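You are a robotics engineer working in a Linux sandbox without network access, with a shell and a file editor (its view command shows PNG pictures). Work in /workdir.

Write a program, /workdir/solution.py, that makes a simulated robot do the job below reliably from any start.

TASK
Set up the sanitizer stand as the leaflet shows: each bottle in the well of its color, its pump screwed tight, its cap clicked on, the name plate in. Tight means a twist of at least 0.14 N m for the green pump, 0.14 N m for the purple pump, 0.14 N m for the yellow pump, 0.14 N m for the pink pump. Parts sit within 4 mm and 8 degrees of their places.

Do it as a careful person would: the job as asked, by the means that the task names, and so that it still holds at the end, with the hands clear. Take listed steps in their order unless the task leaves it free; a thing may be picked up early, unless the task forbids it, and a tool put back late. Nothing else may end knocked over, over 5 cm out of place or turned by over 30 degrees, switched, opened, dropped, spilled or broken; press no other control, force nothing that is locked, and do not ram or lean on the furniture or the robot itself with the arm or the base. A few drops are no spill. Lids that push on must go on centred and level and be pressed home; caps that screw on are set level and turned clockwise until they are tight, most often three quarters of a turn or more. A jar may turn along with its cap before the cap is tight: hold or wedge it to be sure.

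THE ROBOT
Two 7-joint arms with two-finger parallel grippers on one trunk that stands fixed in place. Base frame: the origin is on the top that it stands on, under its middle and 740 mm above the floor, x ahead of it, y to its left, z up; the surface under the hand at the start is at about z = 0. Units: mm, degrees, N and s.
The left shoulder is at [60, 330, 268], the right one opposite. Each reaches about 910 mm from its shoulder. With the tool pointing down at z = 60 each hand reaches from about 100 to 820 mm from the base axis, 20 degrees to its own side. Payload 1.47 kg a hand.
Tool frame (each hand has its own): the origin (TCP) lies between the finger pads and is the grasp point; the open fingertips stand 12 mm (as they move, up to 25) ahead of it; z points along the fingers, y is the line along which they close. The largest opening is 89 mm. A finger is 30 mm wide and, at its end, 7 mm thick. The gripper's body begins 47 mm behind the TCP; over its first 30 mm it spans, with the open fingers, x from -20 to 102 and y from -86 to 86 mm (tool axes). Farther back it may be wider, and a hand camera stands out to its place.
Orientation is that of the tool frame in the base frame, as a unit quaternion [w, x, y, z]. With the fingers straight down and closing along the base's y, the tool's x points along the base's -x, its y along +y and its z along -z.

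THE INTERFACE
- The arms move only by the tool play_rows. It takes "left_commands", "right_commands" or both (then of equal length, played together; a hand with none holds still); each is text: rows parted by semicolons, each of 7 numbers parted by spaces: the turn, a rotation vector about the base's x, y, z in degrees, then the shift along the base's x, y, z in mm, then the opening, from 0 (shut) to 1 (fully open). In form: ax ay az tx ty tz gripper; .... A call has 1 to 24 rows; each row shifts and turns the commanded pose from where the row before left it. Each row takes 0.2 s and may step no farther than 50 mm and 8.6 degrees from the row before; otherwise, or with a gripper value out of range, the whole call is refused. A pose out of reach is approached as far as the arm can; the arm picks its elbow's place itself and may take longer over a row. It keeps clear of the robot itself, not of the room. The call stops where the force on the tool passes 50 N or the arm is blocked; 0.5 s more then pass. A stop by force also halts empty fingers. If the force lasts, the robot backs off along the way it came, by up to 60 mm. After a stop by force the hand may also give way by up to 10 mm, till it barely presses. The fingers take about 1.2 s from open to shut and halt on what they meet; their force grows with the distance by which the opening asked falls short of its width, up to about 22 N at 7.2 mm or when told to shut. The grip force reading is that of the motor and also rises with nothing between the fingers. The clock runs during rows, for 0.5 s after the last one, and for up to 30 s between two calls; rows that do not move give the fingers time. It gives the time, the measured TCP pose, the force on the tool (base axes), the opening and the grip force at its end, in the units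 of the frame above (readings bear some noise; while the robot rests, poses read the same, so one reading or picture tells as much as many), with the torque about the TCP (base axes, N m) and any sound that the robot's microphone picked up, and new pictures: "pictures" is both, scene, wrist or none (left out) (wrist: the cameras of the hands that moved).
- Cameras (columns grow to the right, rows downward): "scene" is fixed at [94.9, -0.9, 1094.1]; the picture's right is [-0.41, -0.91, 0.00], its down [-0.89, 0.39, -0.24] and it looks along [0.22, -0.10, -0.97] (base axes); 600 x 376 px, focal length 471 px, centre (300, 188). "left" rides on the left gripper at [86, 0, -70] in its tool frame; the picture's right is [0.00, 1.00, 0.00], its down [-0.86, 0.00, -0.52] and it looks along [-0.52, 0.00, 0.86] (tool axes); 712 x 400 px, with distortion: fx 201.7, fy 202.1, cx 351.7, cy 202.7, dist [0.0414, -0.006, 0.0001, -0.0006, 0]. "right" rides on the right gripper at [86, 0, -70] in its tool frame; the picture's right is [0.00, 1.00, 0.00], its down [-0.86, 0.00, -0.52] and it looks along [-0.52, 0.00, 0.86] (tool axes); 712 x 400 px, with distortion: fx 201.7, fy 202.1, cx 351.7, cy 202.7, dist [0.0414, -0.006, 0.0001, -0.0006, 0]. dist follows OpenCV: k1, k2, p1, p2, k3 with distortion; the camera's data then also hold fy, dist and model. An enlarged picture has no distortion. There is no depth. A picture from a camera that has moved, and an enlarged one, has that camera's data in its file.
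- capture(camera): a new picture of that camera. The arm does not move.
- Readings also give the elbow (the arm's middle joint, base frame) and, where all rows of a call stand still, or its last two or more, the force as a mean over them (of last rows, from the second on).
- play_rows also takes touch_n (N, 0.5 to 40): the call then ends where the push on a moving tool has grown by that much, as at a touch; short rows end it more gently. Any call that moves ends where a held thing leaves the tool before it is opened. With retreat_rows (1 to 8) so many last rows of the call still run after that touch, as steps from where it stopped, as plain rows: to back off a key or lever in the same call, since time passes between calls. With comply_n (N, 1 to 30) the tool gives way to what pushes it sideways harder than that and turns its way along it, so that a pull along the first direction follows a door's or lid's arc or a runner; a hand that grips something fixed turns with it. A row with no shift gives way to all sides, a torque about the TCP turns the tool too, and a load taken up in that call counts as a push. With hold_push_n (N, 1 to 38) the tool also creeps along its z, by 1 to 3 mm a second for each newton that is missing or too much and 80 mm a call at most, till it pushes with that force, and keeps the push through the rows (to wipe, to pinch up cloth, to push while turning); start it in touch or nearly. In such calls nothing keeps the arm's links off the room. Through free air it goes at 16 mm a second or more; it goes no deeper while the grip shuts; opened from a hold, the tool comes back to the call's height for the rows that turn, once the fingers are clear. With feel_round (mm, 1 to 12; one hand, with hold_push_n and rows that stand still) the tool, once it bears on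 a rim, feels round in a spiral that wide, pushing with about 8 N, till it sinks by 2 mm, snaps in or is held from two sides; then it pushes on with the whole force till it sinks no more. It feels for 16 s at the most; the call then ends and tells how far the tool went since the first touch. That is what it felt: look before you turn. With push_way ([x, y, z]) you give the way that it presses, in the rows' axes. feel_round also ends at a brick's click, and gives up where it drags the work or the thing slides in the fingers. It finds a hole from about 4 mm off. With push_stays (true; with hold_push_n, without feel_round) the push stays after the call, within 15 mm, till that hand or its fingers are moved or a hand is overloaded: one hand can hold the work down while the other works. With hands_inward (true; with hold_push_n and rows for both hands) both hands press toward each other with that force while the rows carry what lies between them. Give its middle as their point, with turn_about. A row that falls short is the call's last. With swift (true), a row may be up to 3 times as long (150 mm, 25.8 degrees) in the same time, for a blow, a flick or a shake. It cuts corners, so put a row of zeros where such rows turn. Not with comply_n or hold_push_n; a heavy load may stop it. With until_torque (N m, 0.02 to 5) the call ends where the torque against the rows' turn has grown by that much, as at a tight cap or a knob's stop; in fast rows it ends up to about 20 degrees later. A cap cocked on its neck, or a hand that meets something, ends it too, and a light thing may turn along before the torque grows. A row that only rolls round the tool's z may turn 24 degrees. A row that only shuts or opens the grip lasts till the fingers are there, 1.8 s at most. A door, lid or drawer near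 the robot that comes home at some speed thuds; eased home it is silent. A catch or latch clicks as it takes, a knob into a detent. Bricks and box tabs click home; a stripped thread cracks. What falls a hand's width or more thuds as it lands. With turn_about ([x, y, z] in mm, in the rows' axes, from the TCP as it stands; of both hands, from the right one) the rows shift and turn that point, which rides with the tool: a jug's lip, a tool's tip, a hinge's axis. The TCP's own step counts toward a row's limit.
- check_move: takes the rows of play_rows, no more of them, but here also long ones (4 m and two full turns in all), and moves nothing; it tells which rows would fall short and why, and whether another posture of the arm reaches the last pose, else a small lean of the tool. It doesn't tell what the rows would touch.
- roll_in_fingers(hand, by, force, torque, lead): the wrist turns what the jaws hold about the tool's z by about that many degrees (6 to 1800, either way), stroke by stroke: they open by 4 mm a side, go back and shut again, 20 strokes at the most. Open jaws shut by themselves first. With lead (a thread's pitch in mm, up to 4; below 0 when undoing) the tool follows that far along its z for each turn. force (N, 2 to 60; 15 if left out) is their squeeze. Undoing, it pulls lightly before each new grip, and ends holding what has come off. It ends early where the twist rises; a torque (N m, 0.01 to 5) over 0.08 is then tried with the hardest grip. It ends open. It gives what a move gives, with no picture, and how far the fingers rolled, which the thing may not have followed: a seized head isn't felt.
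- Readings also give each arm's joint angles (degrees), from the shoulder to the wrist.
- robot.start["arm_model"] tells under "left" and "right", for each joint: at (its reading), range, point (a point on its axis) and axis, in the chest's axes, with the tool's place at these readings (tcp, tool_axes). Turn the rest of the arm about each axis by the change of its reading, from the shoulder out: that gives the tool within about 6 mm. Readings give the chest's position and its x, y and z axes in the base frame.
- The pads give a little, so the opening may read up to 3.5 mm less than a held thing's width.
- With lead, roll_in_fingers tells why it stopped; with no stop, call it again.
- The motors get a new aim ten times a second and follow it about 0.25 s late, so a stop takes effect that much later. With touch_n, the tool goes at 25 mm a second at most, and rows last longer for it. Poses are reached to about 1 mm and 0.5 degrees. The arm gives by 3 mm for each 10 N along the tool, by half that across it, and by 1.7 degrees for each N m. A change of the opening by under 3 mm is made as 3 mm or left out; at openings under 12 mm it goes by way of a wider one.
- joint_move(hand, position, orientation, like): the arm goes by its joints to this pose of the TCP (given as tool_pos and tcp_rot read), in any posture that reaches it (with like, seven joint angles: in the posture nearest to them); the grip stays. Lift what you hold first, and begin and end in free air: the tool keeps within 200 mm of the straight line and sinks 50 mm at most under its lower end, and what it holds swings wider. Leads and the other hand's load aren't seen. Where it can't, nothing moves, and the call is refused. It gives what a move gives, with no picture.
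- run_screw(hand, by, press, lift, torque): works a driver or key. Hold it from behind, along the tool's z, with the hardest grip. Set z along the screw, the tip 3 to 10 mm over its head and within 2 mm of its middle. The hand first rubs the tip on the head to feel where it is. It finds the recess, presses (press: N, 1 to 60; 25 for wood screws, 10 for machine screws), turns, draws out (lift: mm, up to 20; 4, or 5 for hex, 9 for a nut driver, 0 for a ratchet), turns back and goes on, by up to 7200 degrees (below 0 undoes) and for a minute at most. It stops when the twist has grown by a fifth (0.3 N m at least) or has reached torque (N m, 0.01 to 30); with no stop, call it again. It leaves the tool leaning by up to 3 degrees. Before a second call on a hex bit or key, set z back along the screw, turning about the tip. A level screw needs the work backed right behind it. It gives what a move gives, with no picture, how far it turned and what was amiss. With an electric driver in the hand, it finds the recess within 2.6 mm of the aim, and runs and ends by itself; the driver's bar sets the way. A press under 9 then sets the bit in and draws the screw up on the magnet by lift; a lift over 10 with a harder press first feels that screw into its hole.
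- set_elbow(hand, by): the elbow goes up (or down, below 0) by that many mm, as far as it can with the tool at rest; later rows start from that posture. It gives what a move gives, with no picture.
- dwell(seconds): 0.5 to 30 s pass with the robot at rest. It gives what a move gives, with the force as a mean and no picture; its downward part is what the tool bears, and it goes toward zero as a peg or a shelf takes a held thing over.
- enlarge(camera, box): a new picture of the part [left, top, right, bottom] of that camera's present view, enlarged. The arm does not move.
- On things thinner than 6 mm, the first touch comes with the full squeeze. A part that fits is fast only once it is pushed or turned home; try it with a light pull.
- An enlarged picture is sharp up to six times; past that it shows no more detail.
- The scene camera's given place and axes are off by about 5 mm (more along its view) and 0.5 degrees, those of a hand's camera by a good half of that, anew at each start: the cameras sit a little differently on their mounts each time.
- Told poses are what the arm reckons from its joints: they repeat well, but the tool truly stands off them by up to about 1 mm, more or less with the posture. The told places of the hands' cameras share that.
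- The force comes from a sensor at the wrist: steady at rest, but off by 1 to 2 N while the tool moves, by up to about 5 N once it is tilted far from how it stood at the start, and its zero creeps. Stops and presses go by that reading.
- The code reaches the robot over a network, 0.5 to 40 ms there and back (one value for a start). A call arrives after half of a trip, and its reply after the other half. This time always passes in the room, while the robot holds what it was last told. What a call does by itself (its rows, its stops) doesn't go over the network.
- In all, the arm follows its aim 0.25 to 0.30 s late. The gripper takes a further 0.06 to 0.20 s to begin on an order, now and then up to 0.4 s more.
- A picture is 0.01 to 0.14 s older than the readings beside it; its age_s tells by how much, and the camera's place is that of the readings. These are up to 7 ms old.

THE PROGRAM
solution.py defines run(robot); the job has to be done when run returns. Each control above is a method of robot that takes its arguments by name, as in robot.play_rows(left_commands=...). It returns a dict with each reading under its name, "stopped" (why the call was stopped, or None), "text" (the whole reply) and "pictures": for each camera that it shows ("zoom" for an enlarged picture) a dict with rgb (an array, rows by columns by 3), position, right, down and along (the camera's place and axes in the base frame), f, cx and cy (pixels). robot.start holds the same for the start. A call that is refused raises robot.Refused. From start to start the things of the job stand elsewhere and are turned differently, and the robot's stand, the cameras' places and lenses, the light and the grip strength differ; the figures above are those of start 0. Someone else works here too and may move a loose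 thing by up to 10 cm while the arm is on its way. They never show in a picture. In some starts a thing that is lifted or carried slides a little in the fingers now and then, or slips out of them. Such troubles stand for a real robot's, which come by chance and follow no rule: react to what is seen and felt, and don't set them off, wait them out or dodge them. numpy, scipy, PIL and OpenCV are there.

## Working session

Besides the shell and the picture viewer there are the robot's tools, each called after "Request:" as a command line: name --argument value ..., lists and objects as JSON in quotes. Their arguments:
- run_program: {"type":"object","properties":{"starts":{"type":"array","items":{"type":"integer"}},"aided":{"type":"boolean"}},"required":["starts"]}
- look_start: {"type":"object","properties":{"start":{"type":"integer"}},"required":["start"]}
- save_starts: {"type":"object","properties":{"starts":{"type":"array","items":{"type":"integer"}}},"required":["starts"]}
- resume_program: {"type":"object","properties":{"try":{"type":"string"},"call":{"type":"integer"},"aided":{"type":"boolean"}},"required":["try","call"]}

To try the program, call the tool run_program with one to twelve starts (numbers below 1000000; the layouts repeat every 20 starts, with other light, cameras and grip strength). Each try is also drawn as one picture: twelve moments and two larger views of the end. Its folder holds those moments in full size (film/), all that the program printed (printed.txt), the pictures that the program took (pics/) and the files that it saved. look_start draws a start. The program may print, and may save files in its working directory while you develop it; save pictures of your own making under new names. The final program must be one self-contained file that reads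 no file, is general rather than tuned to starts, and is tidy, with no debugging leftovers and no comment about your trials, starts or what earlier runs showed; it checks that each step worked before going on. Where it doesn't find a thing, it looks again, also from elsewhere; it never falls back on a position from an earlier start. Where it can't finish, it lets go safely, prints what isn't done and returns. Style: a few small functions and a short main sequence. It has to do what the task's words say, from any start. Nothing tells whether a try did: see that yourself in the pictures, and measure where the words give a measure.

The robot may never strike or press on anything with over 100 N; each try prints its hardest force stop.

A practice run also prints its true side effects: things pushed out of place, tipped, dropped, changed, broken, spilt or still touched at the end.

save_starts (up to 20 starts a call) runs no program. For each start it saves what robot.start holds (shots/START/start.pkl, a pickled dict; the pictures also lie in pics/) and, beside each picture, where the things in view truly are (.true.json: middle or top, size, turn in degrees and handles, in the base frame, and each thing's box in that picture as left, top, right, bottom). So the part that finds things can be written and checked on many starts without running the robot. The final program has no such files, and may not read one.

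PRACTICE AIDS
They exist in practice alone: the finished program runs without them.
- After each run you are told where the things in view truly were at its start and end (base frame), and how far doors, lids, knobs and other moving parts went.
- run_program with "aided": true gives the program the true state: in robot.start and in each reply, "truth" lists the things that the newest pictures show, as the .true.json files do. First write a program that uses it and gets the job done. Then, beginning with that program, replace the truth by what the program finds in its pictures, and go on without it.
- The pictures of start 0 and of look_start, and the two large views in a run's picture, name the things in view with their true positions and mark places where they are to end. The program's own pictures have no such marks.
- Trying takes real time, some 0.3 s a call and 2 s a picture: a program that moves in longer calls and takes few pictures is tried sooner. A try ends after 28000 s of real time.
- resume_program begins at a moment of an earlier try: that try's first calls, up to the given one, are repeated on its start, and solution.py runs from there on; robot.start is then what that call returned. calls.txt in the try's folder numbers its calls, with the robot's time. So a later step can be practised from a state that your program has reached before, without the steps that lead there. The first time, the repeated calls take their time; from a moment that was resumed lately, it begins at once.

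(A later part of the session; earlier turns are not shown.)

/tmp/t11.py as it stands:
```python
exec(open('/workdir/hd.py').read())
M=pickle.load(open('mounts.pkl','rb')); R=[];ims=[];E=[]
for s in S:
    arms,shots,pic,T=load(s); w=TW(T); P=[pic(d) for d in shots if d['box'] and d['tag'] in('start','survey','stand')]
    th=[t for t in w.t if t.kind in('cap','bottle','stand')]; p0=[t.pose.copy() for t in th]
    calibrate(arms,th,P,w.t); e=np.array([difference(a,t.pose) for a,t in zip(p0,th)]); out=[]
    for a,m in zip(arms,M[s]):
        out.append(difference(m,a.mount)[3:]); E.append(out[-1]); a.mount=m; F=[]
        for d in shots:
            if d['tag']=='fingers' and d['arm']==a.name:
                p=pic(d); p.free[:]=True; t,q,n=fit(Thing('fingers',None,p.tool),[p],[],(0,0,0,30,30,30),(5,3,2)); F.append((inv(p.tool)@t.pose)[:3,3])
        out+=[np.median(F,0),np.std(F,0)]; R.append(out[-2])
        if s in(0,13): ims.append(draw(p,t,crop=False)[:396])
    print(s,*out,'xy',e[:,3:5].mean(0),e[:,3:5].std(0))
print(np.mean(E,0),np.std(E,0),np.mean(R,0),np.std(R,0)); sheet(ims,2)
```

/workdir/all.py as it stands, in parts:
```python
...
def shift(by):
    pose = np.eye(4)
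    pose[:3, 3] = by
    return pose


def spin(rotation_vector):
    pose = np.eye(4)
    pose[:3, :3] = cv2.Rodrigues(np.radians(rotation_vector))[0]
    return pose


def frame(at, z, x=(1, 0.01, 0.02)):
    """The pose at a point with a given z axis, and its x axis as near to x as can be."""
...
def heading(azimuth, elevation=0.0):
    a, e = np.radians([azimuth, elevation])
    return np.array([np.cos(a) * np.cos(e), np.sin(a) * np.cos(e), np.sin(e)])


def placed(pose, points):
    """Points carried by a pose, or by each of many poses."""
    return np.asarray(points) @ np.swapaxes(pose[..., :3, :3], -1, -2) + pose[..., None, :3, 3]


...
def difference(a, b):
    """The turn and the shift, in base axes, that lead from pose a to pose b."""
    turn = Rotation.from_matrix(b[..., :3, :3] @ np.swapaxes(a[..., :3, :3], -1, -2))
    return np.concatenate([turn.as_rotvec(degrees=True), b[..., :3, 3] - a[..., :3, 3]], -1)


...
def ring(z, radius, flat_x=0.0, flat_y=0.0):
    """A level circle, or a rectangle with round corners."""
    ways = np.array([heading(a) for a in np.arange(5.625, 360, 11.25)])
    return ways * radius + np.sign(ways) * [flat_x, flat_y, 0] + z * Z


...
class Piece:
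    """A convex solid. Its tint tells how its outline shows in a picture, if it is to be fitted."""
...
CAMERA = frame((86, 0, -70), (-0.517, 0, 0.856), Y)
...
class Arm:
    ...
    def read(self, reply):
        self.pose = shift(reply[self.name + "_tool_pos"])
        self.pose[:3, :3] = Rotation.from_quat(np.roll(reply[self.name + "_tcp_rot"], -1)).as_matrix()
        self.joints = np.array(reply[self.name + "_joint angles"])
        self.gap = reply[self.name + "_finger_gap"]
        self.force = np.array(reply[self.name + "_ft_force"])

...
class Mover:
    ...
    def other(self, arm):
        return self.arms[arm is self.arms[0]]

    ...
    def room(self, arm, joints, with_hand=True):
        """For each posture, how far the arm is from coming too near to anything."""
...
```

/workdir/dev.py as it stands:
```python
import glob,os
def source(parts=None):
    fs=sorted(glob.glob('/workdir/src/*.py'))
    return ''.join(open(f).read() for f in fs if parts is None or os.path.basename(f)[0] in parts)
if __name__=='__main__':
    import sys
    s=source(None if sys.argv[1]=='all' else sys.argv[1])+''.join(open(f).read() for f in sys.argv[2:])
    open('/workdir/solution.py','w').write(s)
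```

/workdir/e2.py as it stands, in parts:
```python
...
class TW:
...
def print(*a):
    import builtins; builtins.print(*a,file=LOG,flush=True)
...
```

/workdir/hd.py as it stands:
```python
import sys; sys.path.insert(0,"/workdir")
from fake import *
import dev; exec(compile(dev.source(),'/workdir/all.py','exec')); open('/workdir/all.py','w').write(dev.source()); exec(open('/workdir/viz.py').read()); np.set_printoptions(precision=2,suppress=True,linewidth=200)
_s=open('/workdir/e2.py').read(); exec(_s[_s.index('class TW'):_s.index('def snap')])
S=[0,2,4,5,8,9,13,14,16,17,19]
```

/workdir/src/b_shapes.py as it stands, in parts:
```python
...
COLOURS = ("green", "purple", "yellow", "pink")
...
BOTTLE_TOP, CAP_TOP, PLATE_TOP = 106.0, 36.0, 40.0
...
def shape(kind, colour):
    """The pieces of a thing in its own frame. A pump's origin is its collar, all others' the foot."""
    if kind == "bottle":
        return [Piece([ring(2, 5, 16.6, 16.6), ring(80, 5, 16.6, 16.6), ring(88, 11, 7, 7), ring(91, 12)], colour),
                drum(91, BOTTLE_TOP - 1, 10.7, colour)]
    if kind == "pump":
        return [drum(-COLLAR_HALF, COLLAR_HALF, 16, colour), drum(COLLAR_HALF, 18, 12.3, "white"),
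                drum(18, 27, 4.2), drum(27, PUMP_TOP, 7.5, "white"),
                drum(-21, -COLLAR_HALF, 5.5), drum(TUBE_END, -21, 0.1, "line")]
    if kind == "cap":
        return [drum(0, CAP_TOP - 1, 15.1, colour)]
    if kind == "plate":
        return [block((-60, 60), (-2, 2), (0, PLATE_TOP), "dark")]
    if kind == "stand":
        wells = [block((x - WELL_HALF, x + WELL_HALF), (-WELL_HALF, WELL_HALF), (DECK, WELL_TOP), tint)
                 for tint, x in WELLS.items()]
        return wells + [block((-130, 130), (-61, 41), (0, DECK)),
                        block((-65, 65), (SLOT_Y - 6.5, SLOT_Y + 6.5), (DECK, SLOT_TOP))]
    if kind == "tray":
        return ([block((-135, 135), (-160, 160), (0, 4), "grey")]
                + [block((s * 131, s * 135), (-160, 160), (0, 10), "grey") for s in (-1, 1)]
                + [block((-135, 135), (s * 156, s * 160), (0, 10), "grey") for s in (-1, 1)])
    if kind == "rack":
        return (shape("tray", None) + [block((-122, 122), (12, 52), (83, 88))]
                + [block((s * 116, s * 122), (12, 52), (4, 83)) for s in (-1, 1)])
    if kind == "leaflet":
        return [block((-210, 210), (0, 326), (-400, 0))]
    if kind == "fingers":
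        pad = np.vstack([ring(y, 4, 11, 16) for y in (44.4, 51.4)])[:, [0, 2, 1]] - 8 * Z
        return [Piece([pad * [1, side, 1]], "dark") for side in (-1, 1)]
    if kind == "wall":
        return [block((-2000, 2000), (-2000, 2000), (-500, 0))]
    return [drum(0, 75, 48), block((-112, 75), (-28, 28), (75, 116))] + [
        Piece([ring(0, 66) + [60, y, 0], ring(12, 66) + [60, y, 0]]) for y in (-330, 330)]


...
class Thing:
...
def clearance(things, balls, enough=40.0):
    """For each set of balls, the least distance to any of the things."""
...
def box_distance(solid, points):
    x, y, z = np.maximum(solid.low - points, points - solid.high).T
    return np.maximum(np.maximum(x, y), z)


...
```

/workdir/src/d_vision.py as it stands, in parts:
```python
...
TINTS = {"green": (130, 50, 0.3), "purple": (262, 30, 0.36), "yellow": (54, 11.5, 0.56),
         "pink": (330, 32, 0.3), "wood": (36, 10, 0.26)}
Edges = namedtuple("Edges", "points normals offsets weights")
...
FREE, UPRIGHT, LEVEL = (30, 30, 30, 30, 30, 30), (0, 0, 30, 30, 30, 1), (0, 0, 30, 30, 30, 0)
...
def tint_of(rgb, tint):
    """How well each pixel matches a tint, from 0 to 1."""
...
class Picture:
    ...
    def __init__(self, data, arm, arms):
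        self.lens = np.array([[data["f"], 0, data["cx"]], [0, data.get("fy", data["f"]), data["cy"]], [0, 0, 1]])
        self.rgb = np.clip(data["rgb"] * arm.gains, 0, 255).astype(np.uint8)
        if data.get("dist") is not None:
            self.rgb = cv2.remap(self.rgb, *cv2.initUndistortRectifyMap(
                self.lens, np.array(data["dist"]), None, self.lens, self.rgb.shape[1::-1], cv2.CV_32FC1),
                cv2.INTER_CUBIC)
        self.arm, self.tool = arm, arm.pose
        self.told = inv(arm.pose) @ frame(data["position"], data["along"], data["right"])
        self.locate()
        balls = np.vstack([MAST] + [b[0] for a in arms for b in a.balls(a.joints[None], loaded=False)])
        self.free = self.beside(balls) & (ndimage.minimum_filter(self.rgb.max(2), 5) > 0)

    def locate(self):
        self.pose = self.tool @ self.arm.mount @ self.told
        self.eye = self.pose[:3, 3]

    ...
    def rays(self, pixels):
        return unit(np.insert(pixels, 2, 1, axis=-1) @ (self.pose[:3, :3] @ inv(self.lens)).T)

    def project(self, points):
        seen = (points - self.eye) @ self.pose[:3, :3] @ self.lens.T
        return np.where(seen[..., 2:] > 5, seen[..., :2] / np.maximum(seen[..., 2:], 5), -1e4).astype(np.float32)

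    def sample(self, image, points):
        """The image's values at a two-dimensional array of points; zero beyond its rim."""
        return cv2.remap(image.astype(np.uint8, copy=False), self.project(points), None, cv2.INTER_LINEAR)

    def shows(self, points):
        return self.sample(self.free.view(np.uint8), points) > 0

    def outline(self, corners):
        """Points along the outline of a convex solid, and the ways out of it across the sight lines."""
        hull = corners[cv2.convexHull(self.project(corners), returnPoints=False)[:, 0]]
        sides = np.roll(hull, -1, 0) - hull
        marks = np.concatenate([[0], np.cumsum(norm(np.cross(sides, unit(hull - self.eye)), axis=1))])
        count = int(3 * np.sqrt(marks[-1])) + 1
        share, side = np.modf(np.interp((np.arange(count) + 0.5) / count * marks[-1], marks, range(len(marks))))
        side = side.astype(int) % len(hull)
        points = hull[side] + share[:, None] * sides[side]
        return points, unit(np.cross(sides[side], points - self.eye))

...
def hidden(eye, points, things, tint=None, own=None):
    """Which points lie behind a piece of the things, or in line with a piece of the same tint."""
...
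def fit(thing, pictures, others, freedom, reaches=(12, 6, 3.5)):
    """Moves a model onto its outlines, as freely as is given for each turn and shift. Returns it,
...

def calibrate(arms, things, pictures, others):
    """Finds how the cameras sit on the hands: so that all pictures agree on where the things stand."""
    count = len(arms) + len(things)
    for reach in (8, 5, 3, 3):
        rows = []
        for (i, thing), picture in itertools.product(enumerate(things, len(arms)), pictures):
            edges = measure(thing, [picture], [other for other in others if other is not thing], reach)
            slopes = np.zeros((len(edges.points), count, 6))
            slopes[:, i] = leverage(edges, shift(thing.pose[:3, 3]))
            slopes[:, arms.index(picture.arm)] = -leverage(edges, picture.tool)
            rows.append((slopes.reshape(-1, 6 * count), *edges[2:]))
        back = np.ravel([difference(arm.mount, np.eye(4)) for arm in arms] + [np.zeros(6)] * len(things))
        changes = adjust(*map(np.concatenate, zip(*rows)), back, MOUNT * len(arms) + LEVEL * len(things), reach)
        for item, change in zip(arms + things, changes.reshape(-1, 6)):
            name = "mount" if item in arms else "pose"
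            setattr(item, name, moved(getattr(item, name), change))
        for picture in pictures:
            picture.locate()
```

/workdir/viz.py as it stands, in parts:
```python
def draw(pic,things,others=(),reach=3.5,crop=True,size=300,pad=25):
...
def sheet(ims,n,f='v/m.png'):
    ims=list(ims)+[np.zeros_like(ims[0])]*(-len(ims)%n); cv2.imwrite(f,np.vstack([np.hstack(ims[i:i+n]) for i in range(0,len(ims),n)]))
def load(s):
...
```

```bash
cd /workdir && python3 - <<'E'
p='/workdir/src/d_vision.py'; s=open(p).read()
s=s.replace('''        self.told = inv(arm.pose) @ frame(data["position"], data["along"], data["right"])\n''','').replace('self.arm.mount @ self.told','self.arm.mount @ CAMERA')
open(p,'w').write(s)
p='/workdir/src/b_shapes.py'; s=open(p).read()
s=s.replace('ring(y, 4, 11, 16) for y in (44.4, 51.4)])[:, [0, 2, 1]] - 8 * Z','ring(y, 5, 10, 15) for y in (44.4, 51.2)])[:, [0, 2, 1]] - 8.5 * Z')
open(p,'w').write(s)
E
python3 /tmp/t10.py; python3 /tmp/t11.py
```

```text
{'b_foot': 0.02, 'b_half': -0.28, 'b_corner': -0.69, 'b_top': -0.4, 'b_sh': 0.12, 'neck_r': -0.01, 'neck_top': -0.14, 'c_foot': 0.03, 'c_r': -0.06, 'c_rtop': 0.05, 'c_top': -0.17, 'deck': 0.71, 'hx': 0.09, 'hy': -0.12, 'w_top': 0.36, 'pitch': -0.12, 'yoff': 0.02}
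[ 0.06  0.05 -0.05  0.03  0.42  0.14] [0.15 0.18 0.17 2.78 1.58 2.82]
[0.38 0.7  1.08]
0 [0.44 0.07 0.28] [ 0.48 -0.39 -0.34] [0.04 0.02 0.04] [0.2  0.08 0.42] [ 0.32 -0.37 -0.97] [0.01 0.01 0.02] xy [-0.08  0.33] [0.27 0.29]
2 [-0.1   0.08  0.41] [ 0.53  0.12 -0.96] [0.03 0.02 0.03] [ 0.19 -0.8   0.93] [ 0.65  0.98 -1.29] [0.08 0.02 0.07] xy [-0.28  0.01] [0.37 0.39]
4 [-0.03 -0.22  0.23] [ 0.72 -0.05 -0.73] [0.05 0.03 0.05] [ 0.37 -0.01  0.16] [ 0.44 -0.09 -0.39] [0.1  0.02 0.03] xy [0.03 0.07] [0.35 0.37]
5 [0.2  0.19 0.05] [ 0.64  0.48 -1.02] [0.07 0.02 0.03] [0.15 0.04 0.32] [ 0.52 -0.42 -0.59] [0.02 0.01 0.04] xy [0.09 0.17] [0.29 0.27]
8 [-0.16  0.17  0.06] [ 0.38  0.08 -0.69] [0. 0. 0.] [ 0.45 -0.01  0.02] [ 0.35  0.18 -0.56] [0.12 0.04 0.67] xy [ 0.23 -0.12] [0.29 0.32]
9 [0.63 0.06 0.37] [ 1.29  0.17 -0.6 ] [0.08 0.01 0.03] [ 0.89 -0.39 -0.25] [ 0.63  0.21 -0.64] [0.06 0.01 0.06] xy [-0.32  0.13] [0.55 0.3 ]
13 [-0.22  0.19  0.13] [ 0.63  0.05 -0.9 ] [0.08 0.02 0.06] [0.25 0.24 0.62] [ 0.78 -0.15 -1.58] [0.07 0.01 0.05] xy [ 0.31 -0.02] [0.26 0.44]
14 [ 0.22 -0.59  0.22] [ 1.13  0.35 -0.28] [0.03 0.03 0.58] [ 0.81 -0.21  0.18] [ 0.53  0.15 -0.32] [0.06 0.02 0.9 ] xy [-0.27  0.16] [0.4  0.35]
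16 [0.18 0.04 0.27] [ 0.78  0.36 -0.46] [0.09 0.01 0.05] [0.26 0.1  0.39] [ 0.5   0.23 -0.21] [0.09 0.07 0.46] xy [0.09 0.53] [0.3  0.48]
17 [ 0.52 -0.04  0.13] [ 0.03  0.4  -1.2 ] [0.02 0.01 0.05] [ 0.69  0.05 -0.29] [ 0.45  0.34 -0.48] [0.08 0.02 0.04] xy [0.14 0.65] [0.43 0.47]
19 [ 0.47  0.26 -0.13] [ 0.44 -0.39  0.53] [0.34 0.18 0.63] [ 0.2  -0.02 -0.55] [ 1.06 -0.26  0.1 ] [0.07 0.03 0.72] xy [ 0.5  -0.32] [0.41 0.42]
[ 0.3  -0.03  0.18] [0.29 0.26 0.31] [ 0.6   0.09 -0.62] [0.28 0.34 0.46]
```

```bash
cd /workdir && cat > /tmp/t14.py <<'E'
exec(open('/workdir/hd.py').read())
G=np.stack(np.meshgrid(np.arange(0,900,4.),np.arange(-1000,1000,4.),0.,indexing='ij'),-1)[:,:,0]; ims=[]
M=pickle.load(open('mounts.pkl','rb'))
for s in (0,9,13,16):
    arms,shots,pic,T=load(s)
    for a,m in zip(arms,M[s]): a.mount=m
    P=[pic(d) for d in shots if d['tag'] in('start','survey')]
    for Q in([p for p in P if p.tag=='start' and not p.box],P):
        seen=np.array([p.shows(G) for p in Q]); wood=(seen*[tint_of(p.sample(p.rgb,G),'wood') for p in Q]).sum(0)/(seen.sum(0)+1e-6)
        im=np.dstack([wood*255+(seen.sum(0)==0)*120,wood*255,wood*255]).astype(np.uint8); im[::25,:,2]=200; im[:,::25,2]=200; ims.append(cv2.resize(im,None,fx=1.6,fy=1.6))
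    print([(t['centre'],t['size']) for t in T if 'leaf' in t['name']])
sheet(ims,2)
E
python3 /tmp/t14.py
```

```text
[([635.0, -78.0, 133.0], [420.0, 193.0, 265.0])]
[([633.0, -205.0, 133.0], [420.0, 193.0, 265.0])]
[([633.0, 45.0, 133.0], [420.0, 193.0, 265.0])]
[([583.0, 145.0, 133.0], [420.0, 193.0, 265.0])]
```

View /workdir/v/m.png

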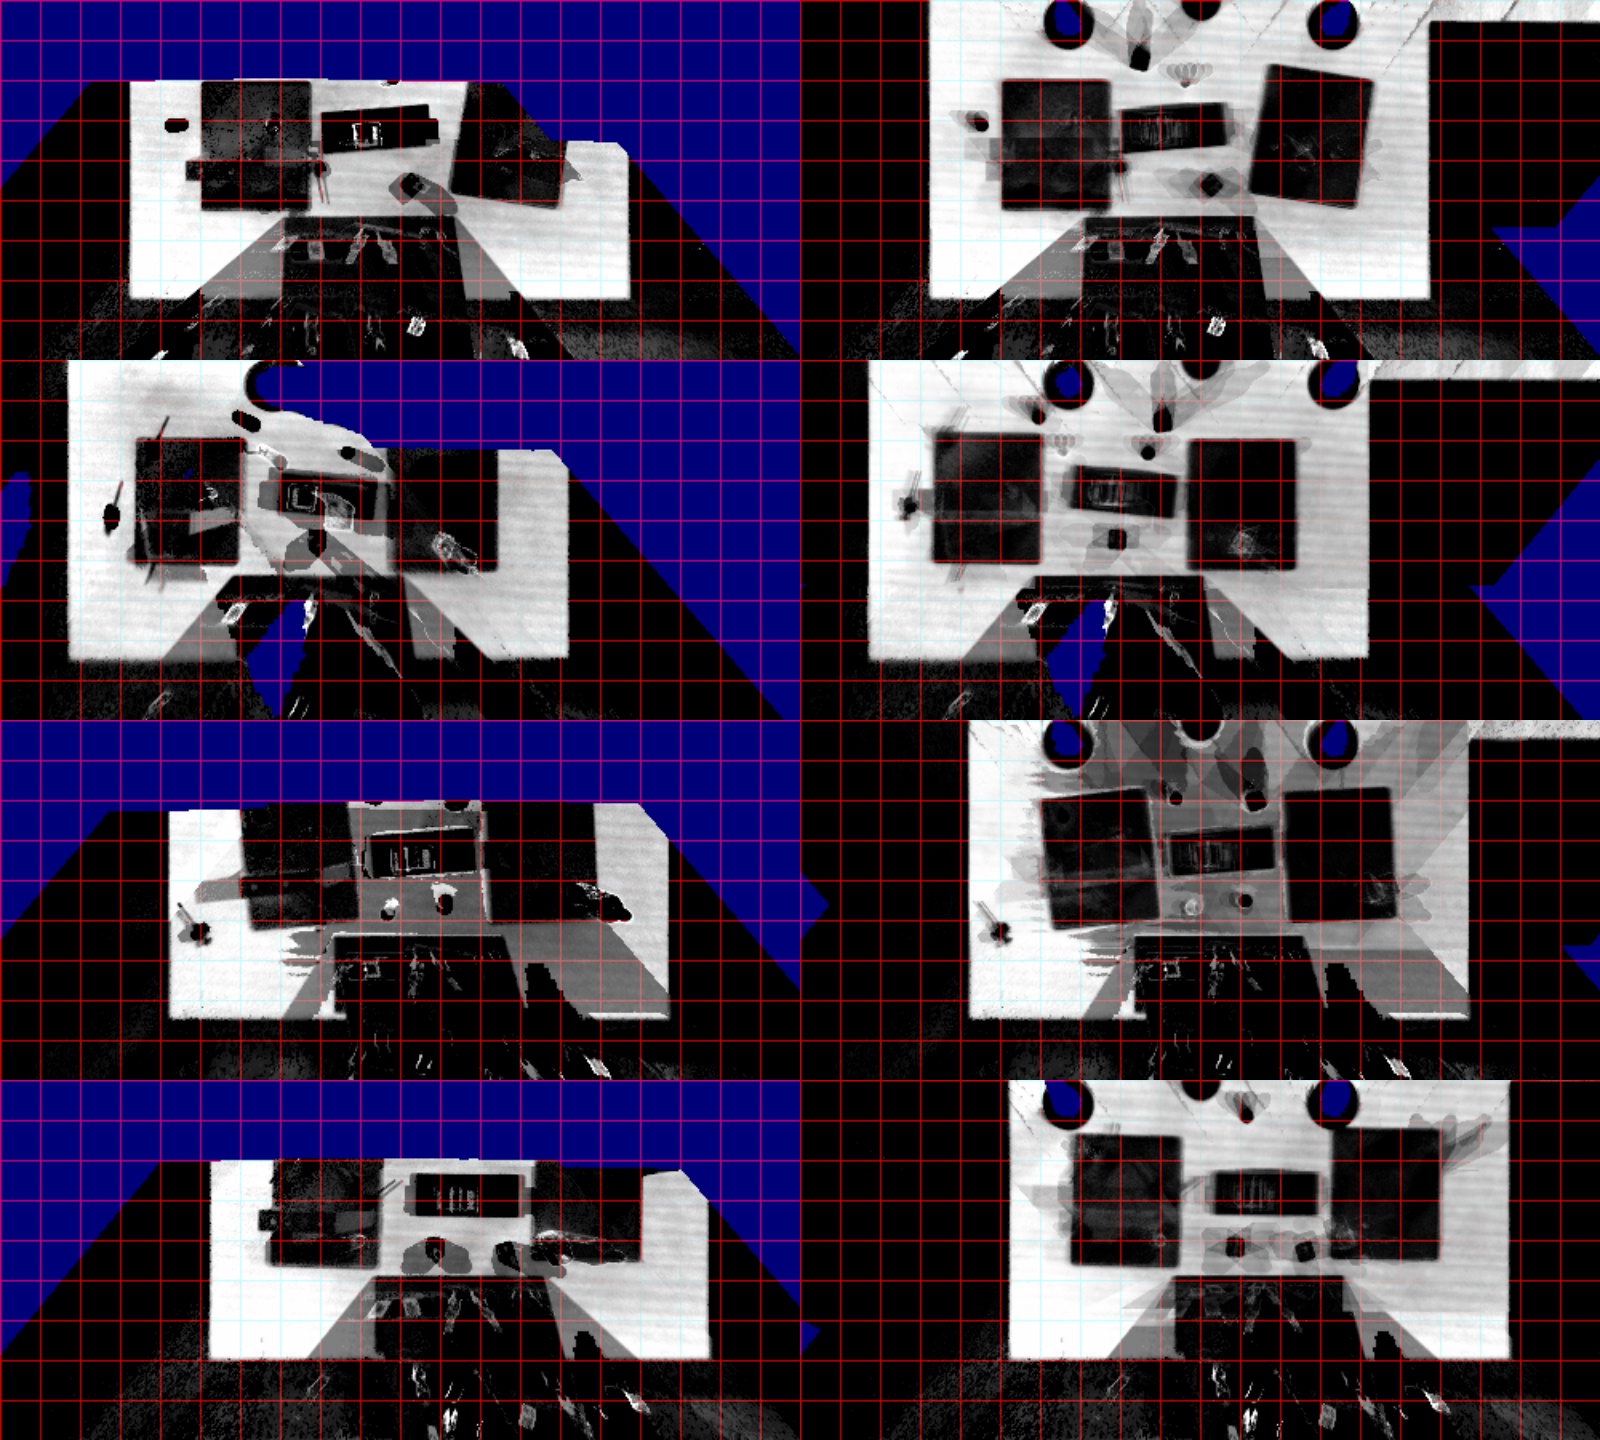

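```bash
cd /workdir && python3 - <<'E'
p='/workdir/src/d_vision.py'; s=open(p).read()
i=s.index('def calibrate(arms'); open('/workdir/cal.py','w').write(s[i:]); s=s[:i]
s=s.replace('"wood": (36, 10, 0.26)}','"teal": (195, 45, 0.18), "wood": (45, 22, 0.24)}')
s=s.replace('''        self.locate()
        balls''','''        self.locate()
        self.patches = {}
        balls''')
s=s.replace('''    def outline(self, corners):''','''    def unexplained(self, tint, things):
        """The patches of a tint that none of the things accounts for, and the pixels that they do."""
        if tint not in self.patches:
            self.patches[tint] = (tint_of(cv2.blur(self.rgb, (3, 3)), tint) > 0.6) & self.free
        known = np.zeros(self.free.shape, np.uint8)
        for thing in things:
            for piece in (piece for piece in thing.pieces if piece.tint == tint):
                corners = self.project(placed(thing.pose, piece.corners))
                if corners.min() > -5e3:
                    cv2.fillConvexPoly(known, cv2.convexHull(corners).astype(np.int32), 1)
        known = cv2.dilate(known, np.ones((9, 9))) > 0
        patches = (self.patches[tint] & ~known).astype(np.uint8)
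        outlines = cv2.findContours(patches, cv2.RETR_EXTERNAL, cv2.CHAIN_APPROX_SIMPLE)[0]
        return [cv2.convexHull(line) for line in outlines if cv2.contourArea(line) > 40], known

    def outline(self, corners):''')
open(p,'w').write(s)
p='/workdir/src/b_shapes.py'; s=open(p).read()
s=s.replace('(12, 52), (83, 88))','(12, 52), (83, 88), "white")').replace('(0, PLATE_TOP), "dark"','(0, PLATE_TOP), colour').replace('(-61, 41)','(-62, 40)').replace('ring(2, 5, 16.6, 16.6), ring(80, 5, 16.6, 16.6)','ring(2, 4.5, 17, 17), ring(79.7, 4.5, 17, 17)')
open(p,'w').write(s)
E
cat > src/d_world.py <<'E'
# ---------------------------------------------------------------- what stands where

CELL = 4.0
BENCH = np.stack(np.meshgrid(np.arange(0, 900, CELL), np.arange(-1100, 1100, CELL), 0, indexing="ij"), -1)[:, :, 0]
PARTS = [*itertools.product(("bottle", "pump", "cap"), COLOURS), ("plate", "teal")]


def bare_wood(pictures):
    """A map of the bench: for each cell, the share of the pictures that show wood there."""
    seen = np.array([picture.shows(BENCH) for picture in pictures])
    wood = seen * [tint_of(picture.sample(picture.rgb, BENCH), "wood") for picture in pictures]
    return (wood.sum(0) / np.maximum(seen.sum(0), 1)).astype(np.float32)


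def footprint(wood, half_x, half_y, yaws, allowed=True, open_back=False):
    """The pose of the rectangle that stands out best from the wood."""
    span = np.arange(-60, 61) * CELL
    cells, found = np.stack(np.meshgrid(span, span, 0, indexing="ij"), -1)[:, :, 0], []
    for yaw in yaws:
        x, y, _ = np.moveaxis(cells @ spin(yaw * Z)[:3, :3], -1, 0)
        outside = np.maximum(np.abs(x) - half_x, np.abs(y) - half_y)
        pattern = outside * np.exp(-(outside / 7) ** 2) * ((y < 0) | (not open_back))
        match = cv2.filter2D(wood, -1, pattern) * allowed
        found.append((match.max(), yaw, match.argmax()))
    _, yaw, cell = max(found)
    return shift(BENCH.reshape(-1, 3)[cell]) @ spin(yaw * Z)


def best_fit(fits):
    return max(fits, key=lambda result: result[1])


class World:
    """All that has been seen: the room, the stand and the loose parts."""

    def __init__(self):
        self.room = [Thing("wall", pose=np.eye(4)), Thing("robot", pose=np.eye(4))]
        self.parts, self.trays, self.stand = {}, [], None
        self.low = self.high = None

    def obstacles(self, *but):
        return [thing for thing in self.room + list(self.parts.values()) if thing not in but]

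    def find_walls(self, pictures):
        """The bench stands in a corner, with walls along its right and its far edge."""
        wood = ndimage.binary_opening((bare_wood(pictures) > 0.7) & (BENCH[..., 0] > 100), np.ones((9, 9)))
        self.low, self.high = BENCH[wood].min(0) * Y, BENCH[wood].max(0) + 200 * Z
        self.room += [Thing("wall", pose=frame(self.low - 5, Y)), Thing("wall", pose=frame(self.high - 20, -X, Y))]

    def find_furniture(self, pictures):
        wood = bare_wood(pictures)
        foot = placed(footprint(wood, 210, 40, [-90], BENCH[..., 0] > self.high[0] - 250, True), -40 * Y)[0]
        self.room.append(Thing("leaflet", pose=frame(foot, heading(180, 36), -Y)))
        deck = footprint(wood, 130, 51, range(0, 180, 3))
        self.stand = best_fit(fit(Thing("stand", pose=deck @ spin(yaw * Z) @ shift(11 * Y)), pictures, self.room, LEVEL)
                              for yaw in (0, 180))[0]
        for kind, side in (("rack", -1), ("tray", 1)):
            pose = footprint(wood, 135, 160, range(-120, -59, 2), side * (BENCH[..., 1] - deck[1, 3]) > 150)
            self.trays.append(fit(Thing(kind, pose=pose), pictures, self.room, LEVEL, (8, 5))[0])
        self.room += self.trays + [self.stand]

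    def floor(self, point):
        """The height of the table or tray under a point."""
        return 4.0 * any(box_distance(tray, placed(inv(tray.pose), point * (X + Y) + Z))[0] < 0 for tray in self.trays)

    def sightings(self, tint, pictures):
        """The points at which unexplained patches of a tint meet, the likeliest first."""
        things, points, maps = self.obstacles(), [np.zeros((0, 3))], []
        for picture in pictures:
            patches, known = picture.unexplained(tint, things)
            votes = (known | ~picture.free).astype(np.uint8)
            for patch in patches:
                moments = cv2.moments(patch)
                ray = picture.rays(np.array([moments["m10"], moments["m01"]]) / moments["m00"])
                line = picture.eye + np.outer(np.arange(4, 160, 4) - picture.eye[2], ray / min(ray[2], -0.01))
                line = line[box_distance(self, line) < 0]
                points.append(line[~hidden(picture.eye, line, self.room)])
                cv2.fillConvexPoly(votes, patch, 2)
            maps.append(cv2.GaussianBlur(votes * 100, (0, 0), picture.lens[0, 0] / 100))
        points, found = np.vstack(points)[:30000], []
        if len(points):
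            votes = sum((picture.sample(votes, points[None])[0] / 100 - 1) * picture.shows(points[None])[0]
                        * ~hidden(picture.eye, points, things) for picture, votes in zip(pictures, maps))
            while votes.max() > 1 and len(found) < 5:
                found.append(points[votes.argmax()])
                votes[norm(points - found[-1], axis=1) < 35] = 0
        return found

    def sharpest(self, point, pictures, count=6):
        """The pictures that show a point best, no two of them from one place."""
        chosen, things = [], self.obstacles()
        for picture in sorted(pictures, key=lambda p: norm(p.eye - point) / p.lens[0, 0]):
            if (len(chosen) < count and picture.shows(point[None, None]).all()
                    and all(norm(picture.eye - other.eye) > 10 for other in chosen)
                    and not hidden(picture.eye, point[None], things)[0]):
                chosen.append(picture)
        return chosen

    def guesses(self, kind, point):
        """The poses from which to fit a part that was sighted at a point, and how freely."""
        foot = shift((*point[:2], self.floor(point)))
        if kind == "pump":
            axes = [heading(a, e) for a in range(0, 360, 45) for e in (5, -40, 50)] + [Z]
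            return [(frame(point, axis), FREE) for axis in axes]
        yaws = {"bottle": (0, 30, 60), "cap": (0,), "plate": range(0, 180, 15)}[kind]
        return [(foot @ spin(yaw * Z), UPRIGHT) for yaw in yaws]

    def identify(self, kinds, colour, point, pictures):
        """The part that best explains a sighting, and how well."""
        things, pictures = self.obstacles(), self.sharpest(point, pictures)
        near = [thing for thing in things if clearance([thing], np.append(point + 40 * Z, 0)[None], 150) < 120]
        fits = [(None, 0, 0)]
        for kind in kinds if len(pictures) > 1 else ():
            rough = [(fit(Thing(kind, colour, pose), pictures[:3], [], freedom, (14, 8)), freedom)
                     for pose, freedom in self.guesses(kind, point)]
            for (thing, _, _), freedom in sorted(rough, key=lambda result: -result[0][1])[:len(rough) // 8 + 1]:
                fits.append(fit(thing, pictures, near, freedom, (10, 6, 4, 3.5)))
        return best_fit(fits)

    def search(self, wanted, pictures):
        """Looks for the wanted parts among all that the known things do not account for."""
        for needed, colour in itertools.product((0.7, 0.5), (*COLOURS, "teal")):
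            tried = []
            while kinds := [kind for kind, tint in wanted if tint == colour and (kind, tint) not in self.parts]:
                points = [p for p in self.sightings(colour, pictures) if all(norm(p - q) > 20 for q in tried)]
                if not points:
                    break
                tried.append(points[0])
                thing, quality, _ = self.identify(kinds, colour, points[0], pictures)
                if quality > needed:
                    self.parts[thing.kind, colour] = thing


E
cat > /tmp/t15.py <<'E'
exec(open('/workdir/hd.py').read())
NAME={'aloe':'green','lavender':'purple','lemon':'yellow','rose':'pink','name':'teal'}
def fingers(arms,shots,pic):
    for a in arms:
        p=pic([d for d in shots if d['tag']=='fingers' and d['arm']==a.name][0]); p.free[:]=True
        t=fit(Thing('fingers',None,p.tool),[p],[],(.3,.3,.3,9,9,9),(9,6,4,3,2))[0]; a.mount=shift((.6,0,-.6))@inv(t.pose)@p.tool
V='-v' in sys.argv
_id=World.identify
def ident(self,k,c,p,P):
    r=_id(self,k,c,p,P)
    if V or r[1]<.7: print('   ',c,k,p,r[0],round(r[1],2),r[2])
    return r
World.identify=ident
if __name__=='__main__':
  for s in [int(a) for a in sys.argv[1:] if a!='-v'] or S:
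    arms,shots,pic,T=load(s); tw=TW(T); fingers(arms,shots,pic); P=[pic(d) for d in shots if d['tag'] in('start','survey')]; t0=time.time()
    w=World(); w.find_walls([p for p in P if p.tag=='start']); w.find_furniture(P); t1=time.time()
    print(s,w.low[1],w.high[:2],w.room[4].pose[:2,3],*[difference(tw.by[t.kind,None].pose,t.pose)[2:5] for t in w.room[5:]])
    w.search(PARTS,P); o=[]
    for t in T:
        n=t['name'].split(); k=(n[-1],NAME.get(n[0],n[0]))
        if k in PARTS:
            if k not in w.parts: print('  MISSING',k,t['centre']); continue
            x=w.parts[k]; e=placed(x.pose,(x.low+x.high)/2)[0]-t['centre']; o.append('%s%.1f'%(k[0][0],norm(e)))
    print('  ',*sorted(o),'time %.1f %.1f'%(t1-t0,time.time()-t1))
    pickle.dump(([(t.kind,t.colour,t.pose) for t in w.obstacles()],w.low,w.high),open(f'/tmp/world{s}.pkl','wb'))
E
python3 /tmp/t15.py 16 -v
```

```text
16 -480.0 [696. 764.] [488. 144.] [ 0.62  0.66 -0.33] [ 0.1  -2.79  2.62] [ 0.4  -1.81  0.16]
    green ['bottle', 'pump', 'cap'] [437.79 259.85  28.  ] green bottle 0.72 281
    green ['pump', 'cap'] [ 409.57 -198.26   24.  ] green cap 0.87 197
    green ['pump'] [ 257.87 -103.14   28.  ] green pump 0.82 459
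    purple ['bottle', 'pump', 'cap'] [ 388.65 -282.55   16.  ] purple cap 0.89 169
    purple ['bottle', 'pump'] [ 204.57 -216.47   24.  ] purple pump 0.81 539
    purple ['bottle'] [529.67 182.37  84.  ] purple bottle 0.25 115
    purple ['bottle'] [521.6   37.53  60.  ] purple bottle 0.17 64
    purple ['bottle'] [234.37 575.78  28.  ] purple bottle 0.71 235
    yellow ['bottle', 'pump', 'cap'] [386.45 370.38  60.  ] yellow bottle 0.78 207
    yellow ['pump', 'cap'] [ 399.27 -101.96   24.  ] yellow cap 0.88 195
    yellow ['pump'] [ 199.42 -253.72   32.  ] yellow pump 0.78 393
    pink ['bottle', 'pump', 'cap'] [410.22  80.09   4.  ] pink bottle 0.77 258
    pink ['pump', 'cap'] [304.66 -61.89  24.  ] pink pump 0.92 262
    pink ['cap'] [ 87.39 115.6   20.  ] pink cap 0.9 172
    teal ['plate'] [157.17 492.29   8.  ] teal plate 0.64 222
    teal ['plate'] [187.48 468.14  40.  ] teal plate 0.72 230
   b1.0 b1.5 b1.8 b1.9 c2.0 c2.2 c2.5 c2.7 p0.8 p2.2 p2.9 p4.3 p4.4 time 2.2 15.5
```

```bash
cd /workdir && cat > /tmp/t16.py <<'E'
exec(open('/workdir/hd.py').read())
M=pickle.load(open('mounts.pkl','rb')); R={}; ims=[]
for s in S:
    arms,shots,pic,T=load(s)
    for a,m in zip(arms,M[s]):
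        for i,d in enumerate([d for d in shots if d['tag']=='fingers' and d['arm']==a.name]):
          p=pic(d); p.free[:]=True
          for r in(0,.3):
            t,q,n=fit(Thing('fingers',None,p.tool),[p],[],(r,r,r,9,9,9),(9,6,4,3,2)); mm=shift((.6,0,-.6))@inv(t.pose)@p.tool
            e=np.r_[(mm-m)[:3,3],((mm-m)@[-15,0,180,1])[:3],q]; R.setdefault((r,i>0),[]).append(e)
            if r==0 and norm(e[:3])>1.2: print(s,a.name,i,e); ims.append(draw(p,t,crop=False)[:396])
for k,v in R.items(): print(k,np.mean(v,0),np.std(v,0))
if ims: sheet(ims[:6],2)
E
python3 /tmp/t16.py
```

```text
2 right 0 [ 0.14 -1.    0.82 -0.54 -0.69  0.76  0.76]
2 right 1 [-0.07 -0.97  0.81 -0.75 -0.66  0.76  0.78]
2 right 2 [ 0.09 -1.    0.7  -0.59 -0.69  0.64  0.78]
2 right 3 [-0.01 -1.01  0.83 -0.69 -0.71  0.77  0.81]
14 right 2 [-0.02 -0.22 -2.36 -0.37 -0.12 -2.39  0.79]
19 right 2 [-0.5   0.3  -2.28 -0.45  0.49 -2.28  0.77]
19 right 3 [-0.49  0.32 -2.41 -0.45  0.5  -2.4   0.73]
(0, False) [-0.04 -0.07 -0.02 -0.19  0.1  -0.04  0.77] [0.33 0.33 0.43 0.76 0.64 0.43 0.05]
(0.3, False) [-0.02 -0.07 -0.03 -0.17  0.09 -0.04  0.77] [0.33 0.34 0.4  0.75 0.64 0.4  0.06]
(0, True) [-0.01 -0.07 -0.14 -0.19  0.09 -0.15  0.79] [0.32 0.34 0.64 0.75 0.66 0.64 0.04]
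(0.3, True) [-0.   -0.07 -0.16 -0.18  0.09 -0.17  0.79] [0.32 0.35 0.68 0.76 0.65 0.68 0.04]
```

View /workdir/v/m.png

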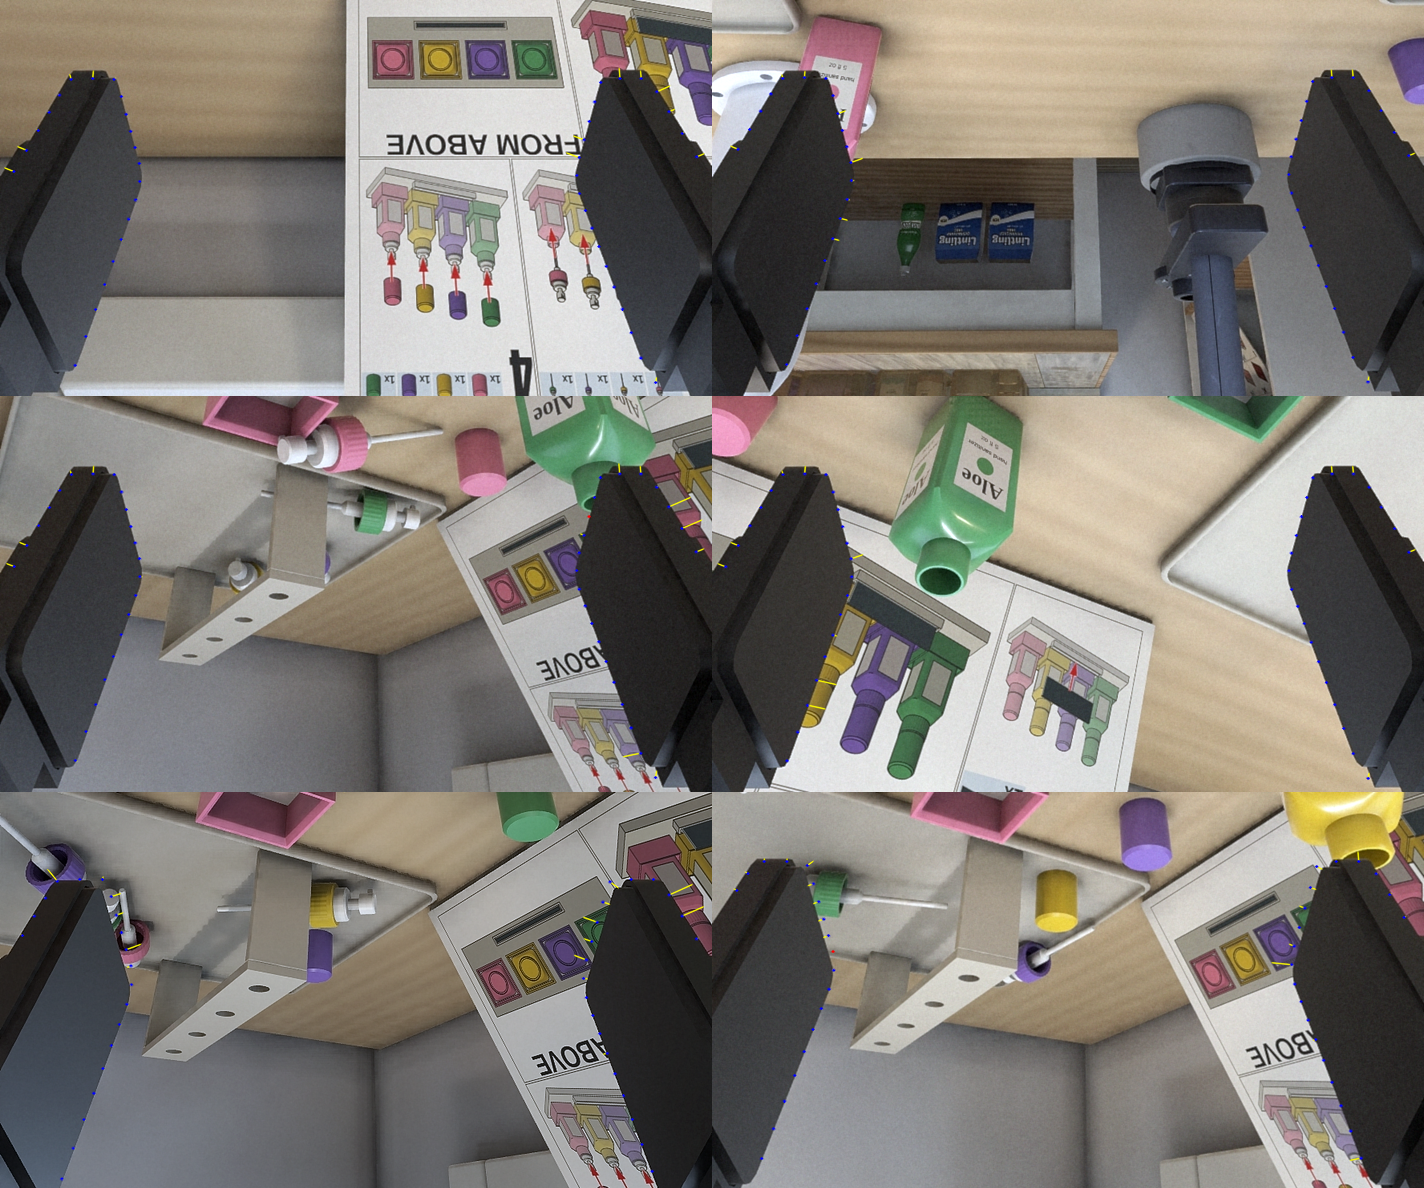

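```bash
cd /workdir && cat > /tmp/t17.py <<'E'
exec(open('/workdir/hd.py').read())
M=pickle.load(open('mounts.pkl','rb')); P=[]
for s in S:
    arms,shots,pic,T=load(s)
    for a,m in zip(arms,M[s]):
        for i,d in enumerate([d for d in shots if d['tag']=='fingers' and d['arm']==a.name][::2]):
          p=pic(d); p.free[:]=True; P.append((p,m))
_shape=shape
for r,hw,tip,th in [(5,15,11.5,6.8),(2,15,11.5,6.8),(2,15,11.5,6.3),(2,15,12,6.3),(1,15,11.5,6.3),(2,15.5,11.5,6.3),(2,14.5,11.5,6.8),(2,15,11,6.8),(3,15,11.5,6.5)]:
    pad = np.vstack([ring(y, r, hw-r, 20-r) for y in (44.4, 44.4+th)])[:, [0, 2, 1]] +(tip-20) * Z; pc=[Piece([pad * [1, side, 1]], "dark") for side in (-1, 1)]
    shape=lambda k,c:pc; v=[]
    for p,m in P:
        t,q,n=fit(Thing('fingers',None,p.tool),[p],[],(0,0,0,9,9,9),(9,6,4,3,2)); mm=inv(t.pose)@p.tool; v.append(np.r_[(mm-m)[:3,3],q*100])
    print(r,hw,tip,th,np.mean(v,0),np.std(v,0),abs(v-np.mean(v,0)).max(0))
E
python3 /tmp/t17.py
```

```text
5 15 11.5 6.8 [-0.63 -0.06  0.47 78.19] [0.33 0.34 0.64 4.78] [ 0.78  0.94  2.23 10.84]
2 15 11.5 6.8 [-0.71 -0.08  0.7  82.47] [0.33 0.33 0.42 4.35] [0.89 0.91 0.93 9.78]
2 15 11.5 6.3 [-0.61 -0.08  0.66 78.79] [0.35 0.33 0.42 4.36] [ 0.89  0.94  0.88 10.33]
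2 15 12 6.3 [-0.6  -0.08  1.16 78.8 ] [0.34 0.33 0.42 4.36] [ 0.82  0.89  0.89 11.05]
1 15 11.5 6.3 [-0.43 -0.1   0.82 77.65] [0.34 0.34 0.42 5.53] [ 0.96  0.98  0.93 15.51]
2 15.5 11.5 6.3 [-0.96 -0.1   0.9  82.29] [0.31 0.34 0.42 4.74] [ 0.8   0.94  0.93 12.25]
2 14.5 11.5 6.8 [-0.77 -0.04  0.51 76.8 ] [0.63 0.37 0.48 3.68] [1.32 0.96 1.3  8.29]
2 15 11 6.8 [-0.71 -0.08  0.2  82.8 ] [0.33 0.33 0.42 4.1 ] [0.83 0.92 0.93 9.08]
3 15 11.5 6.5 [-0.94 -0.05  0.51 81.02] [0.4  0.35 0.47 3.87] [0.98 0.96 1.01 7.84]
```

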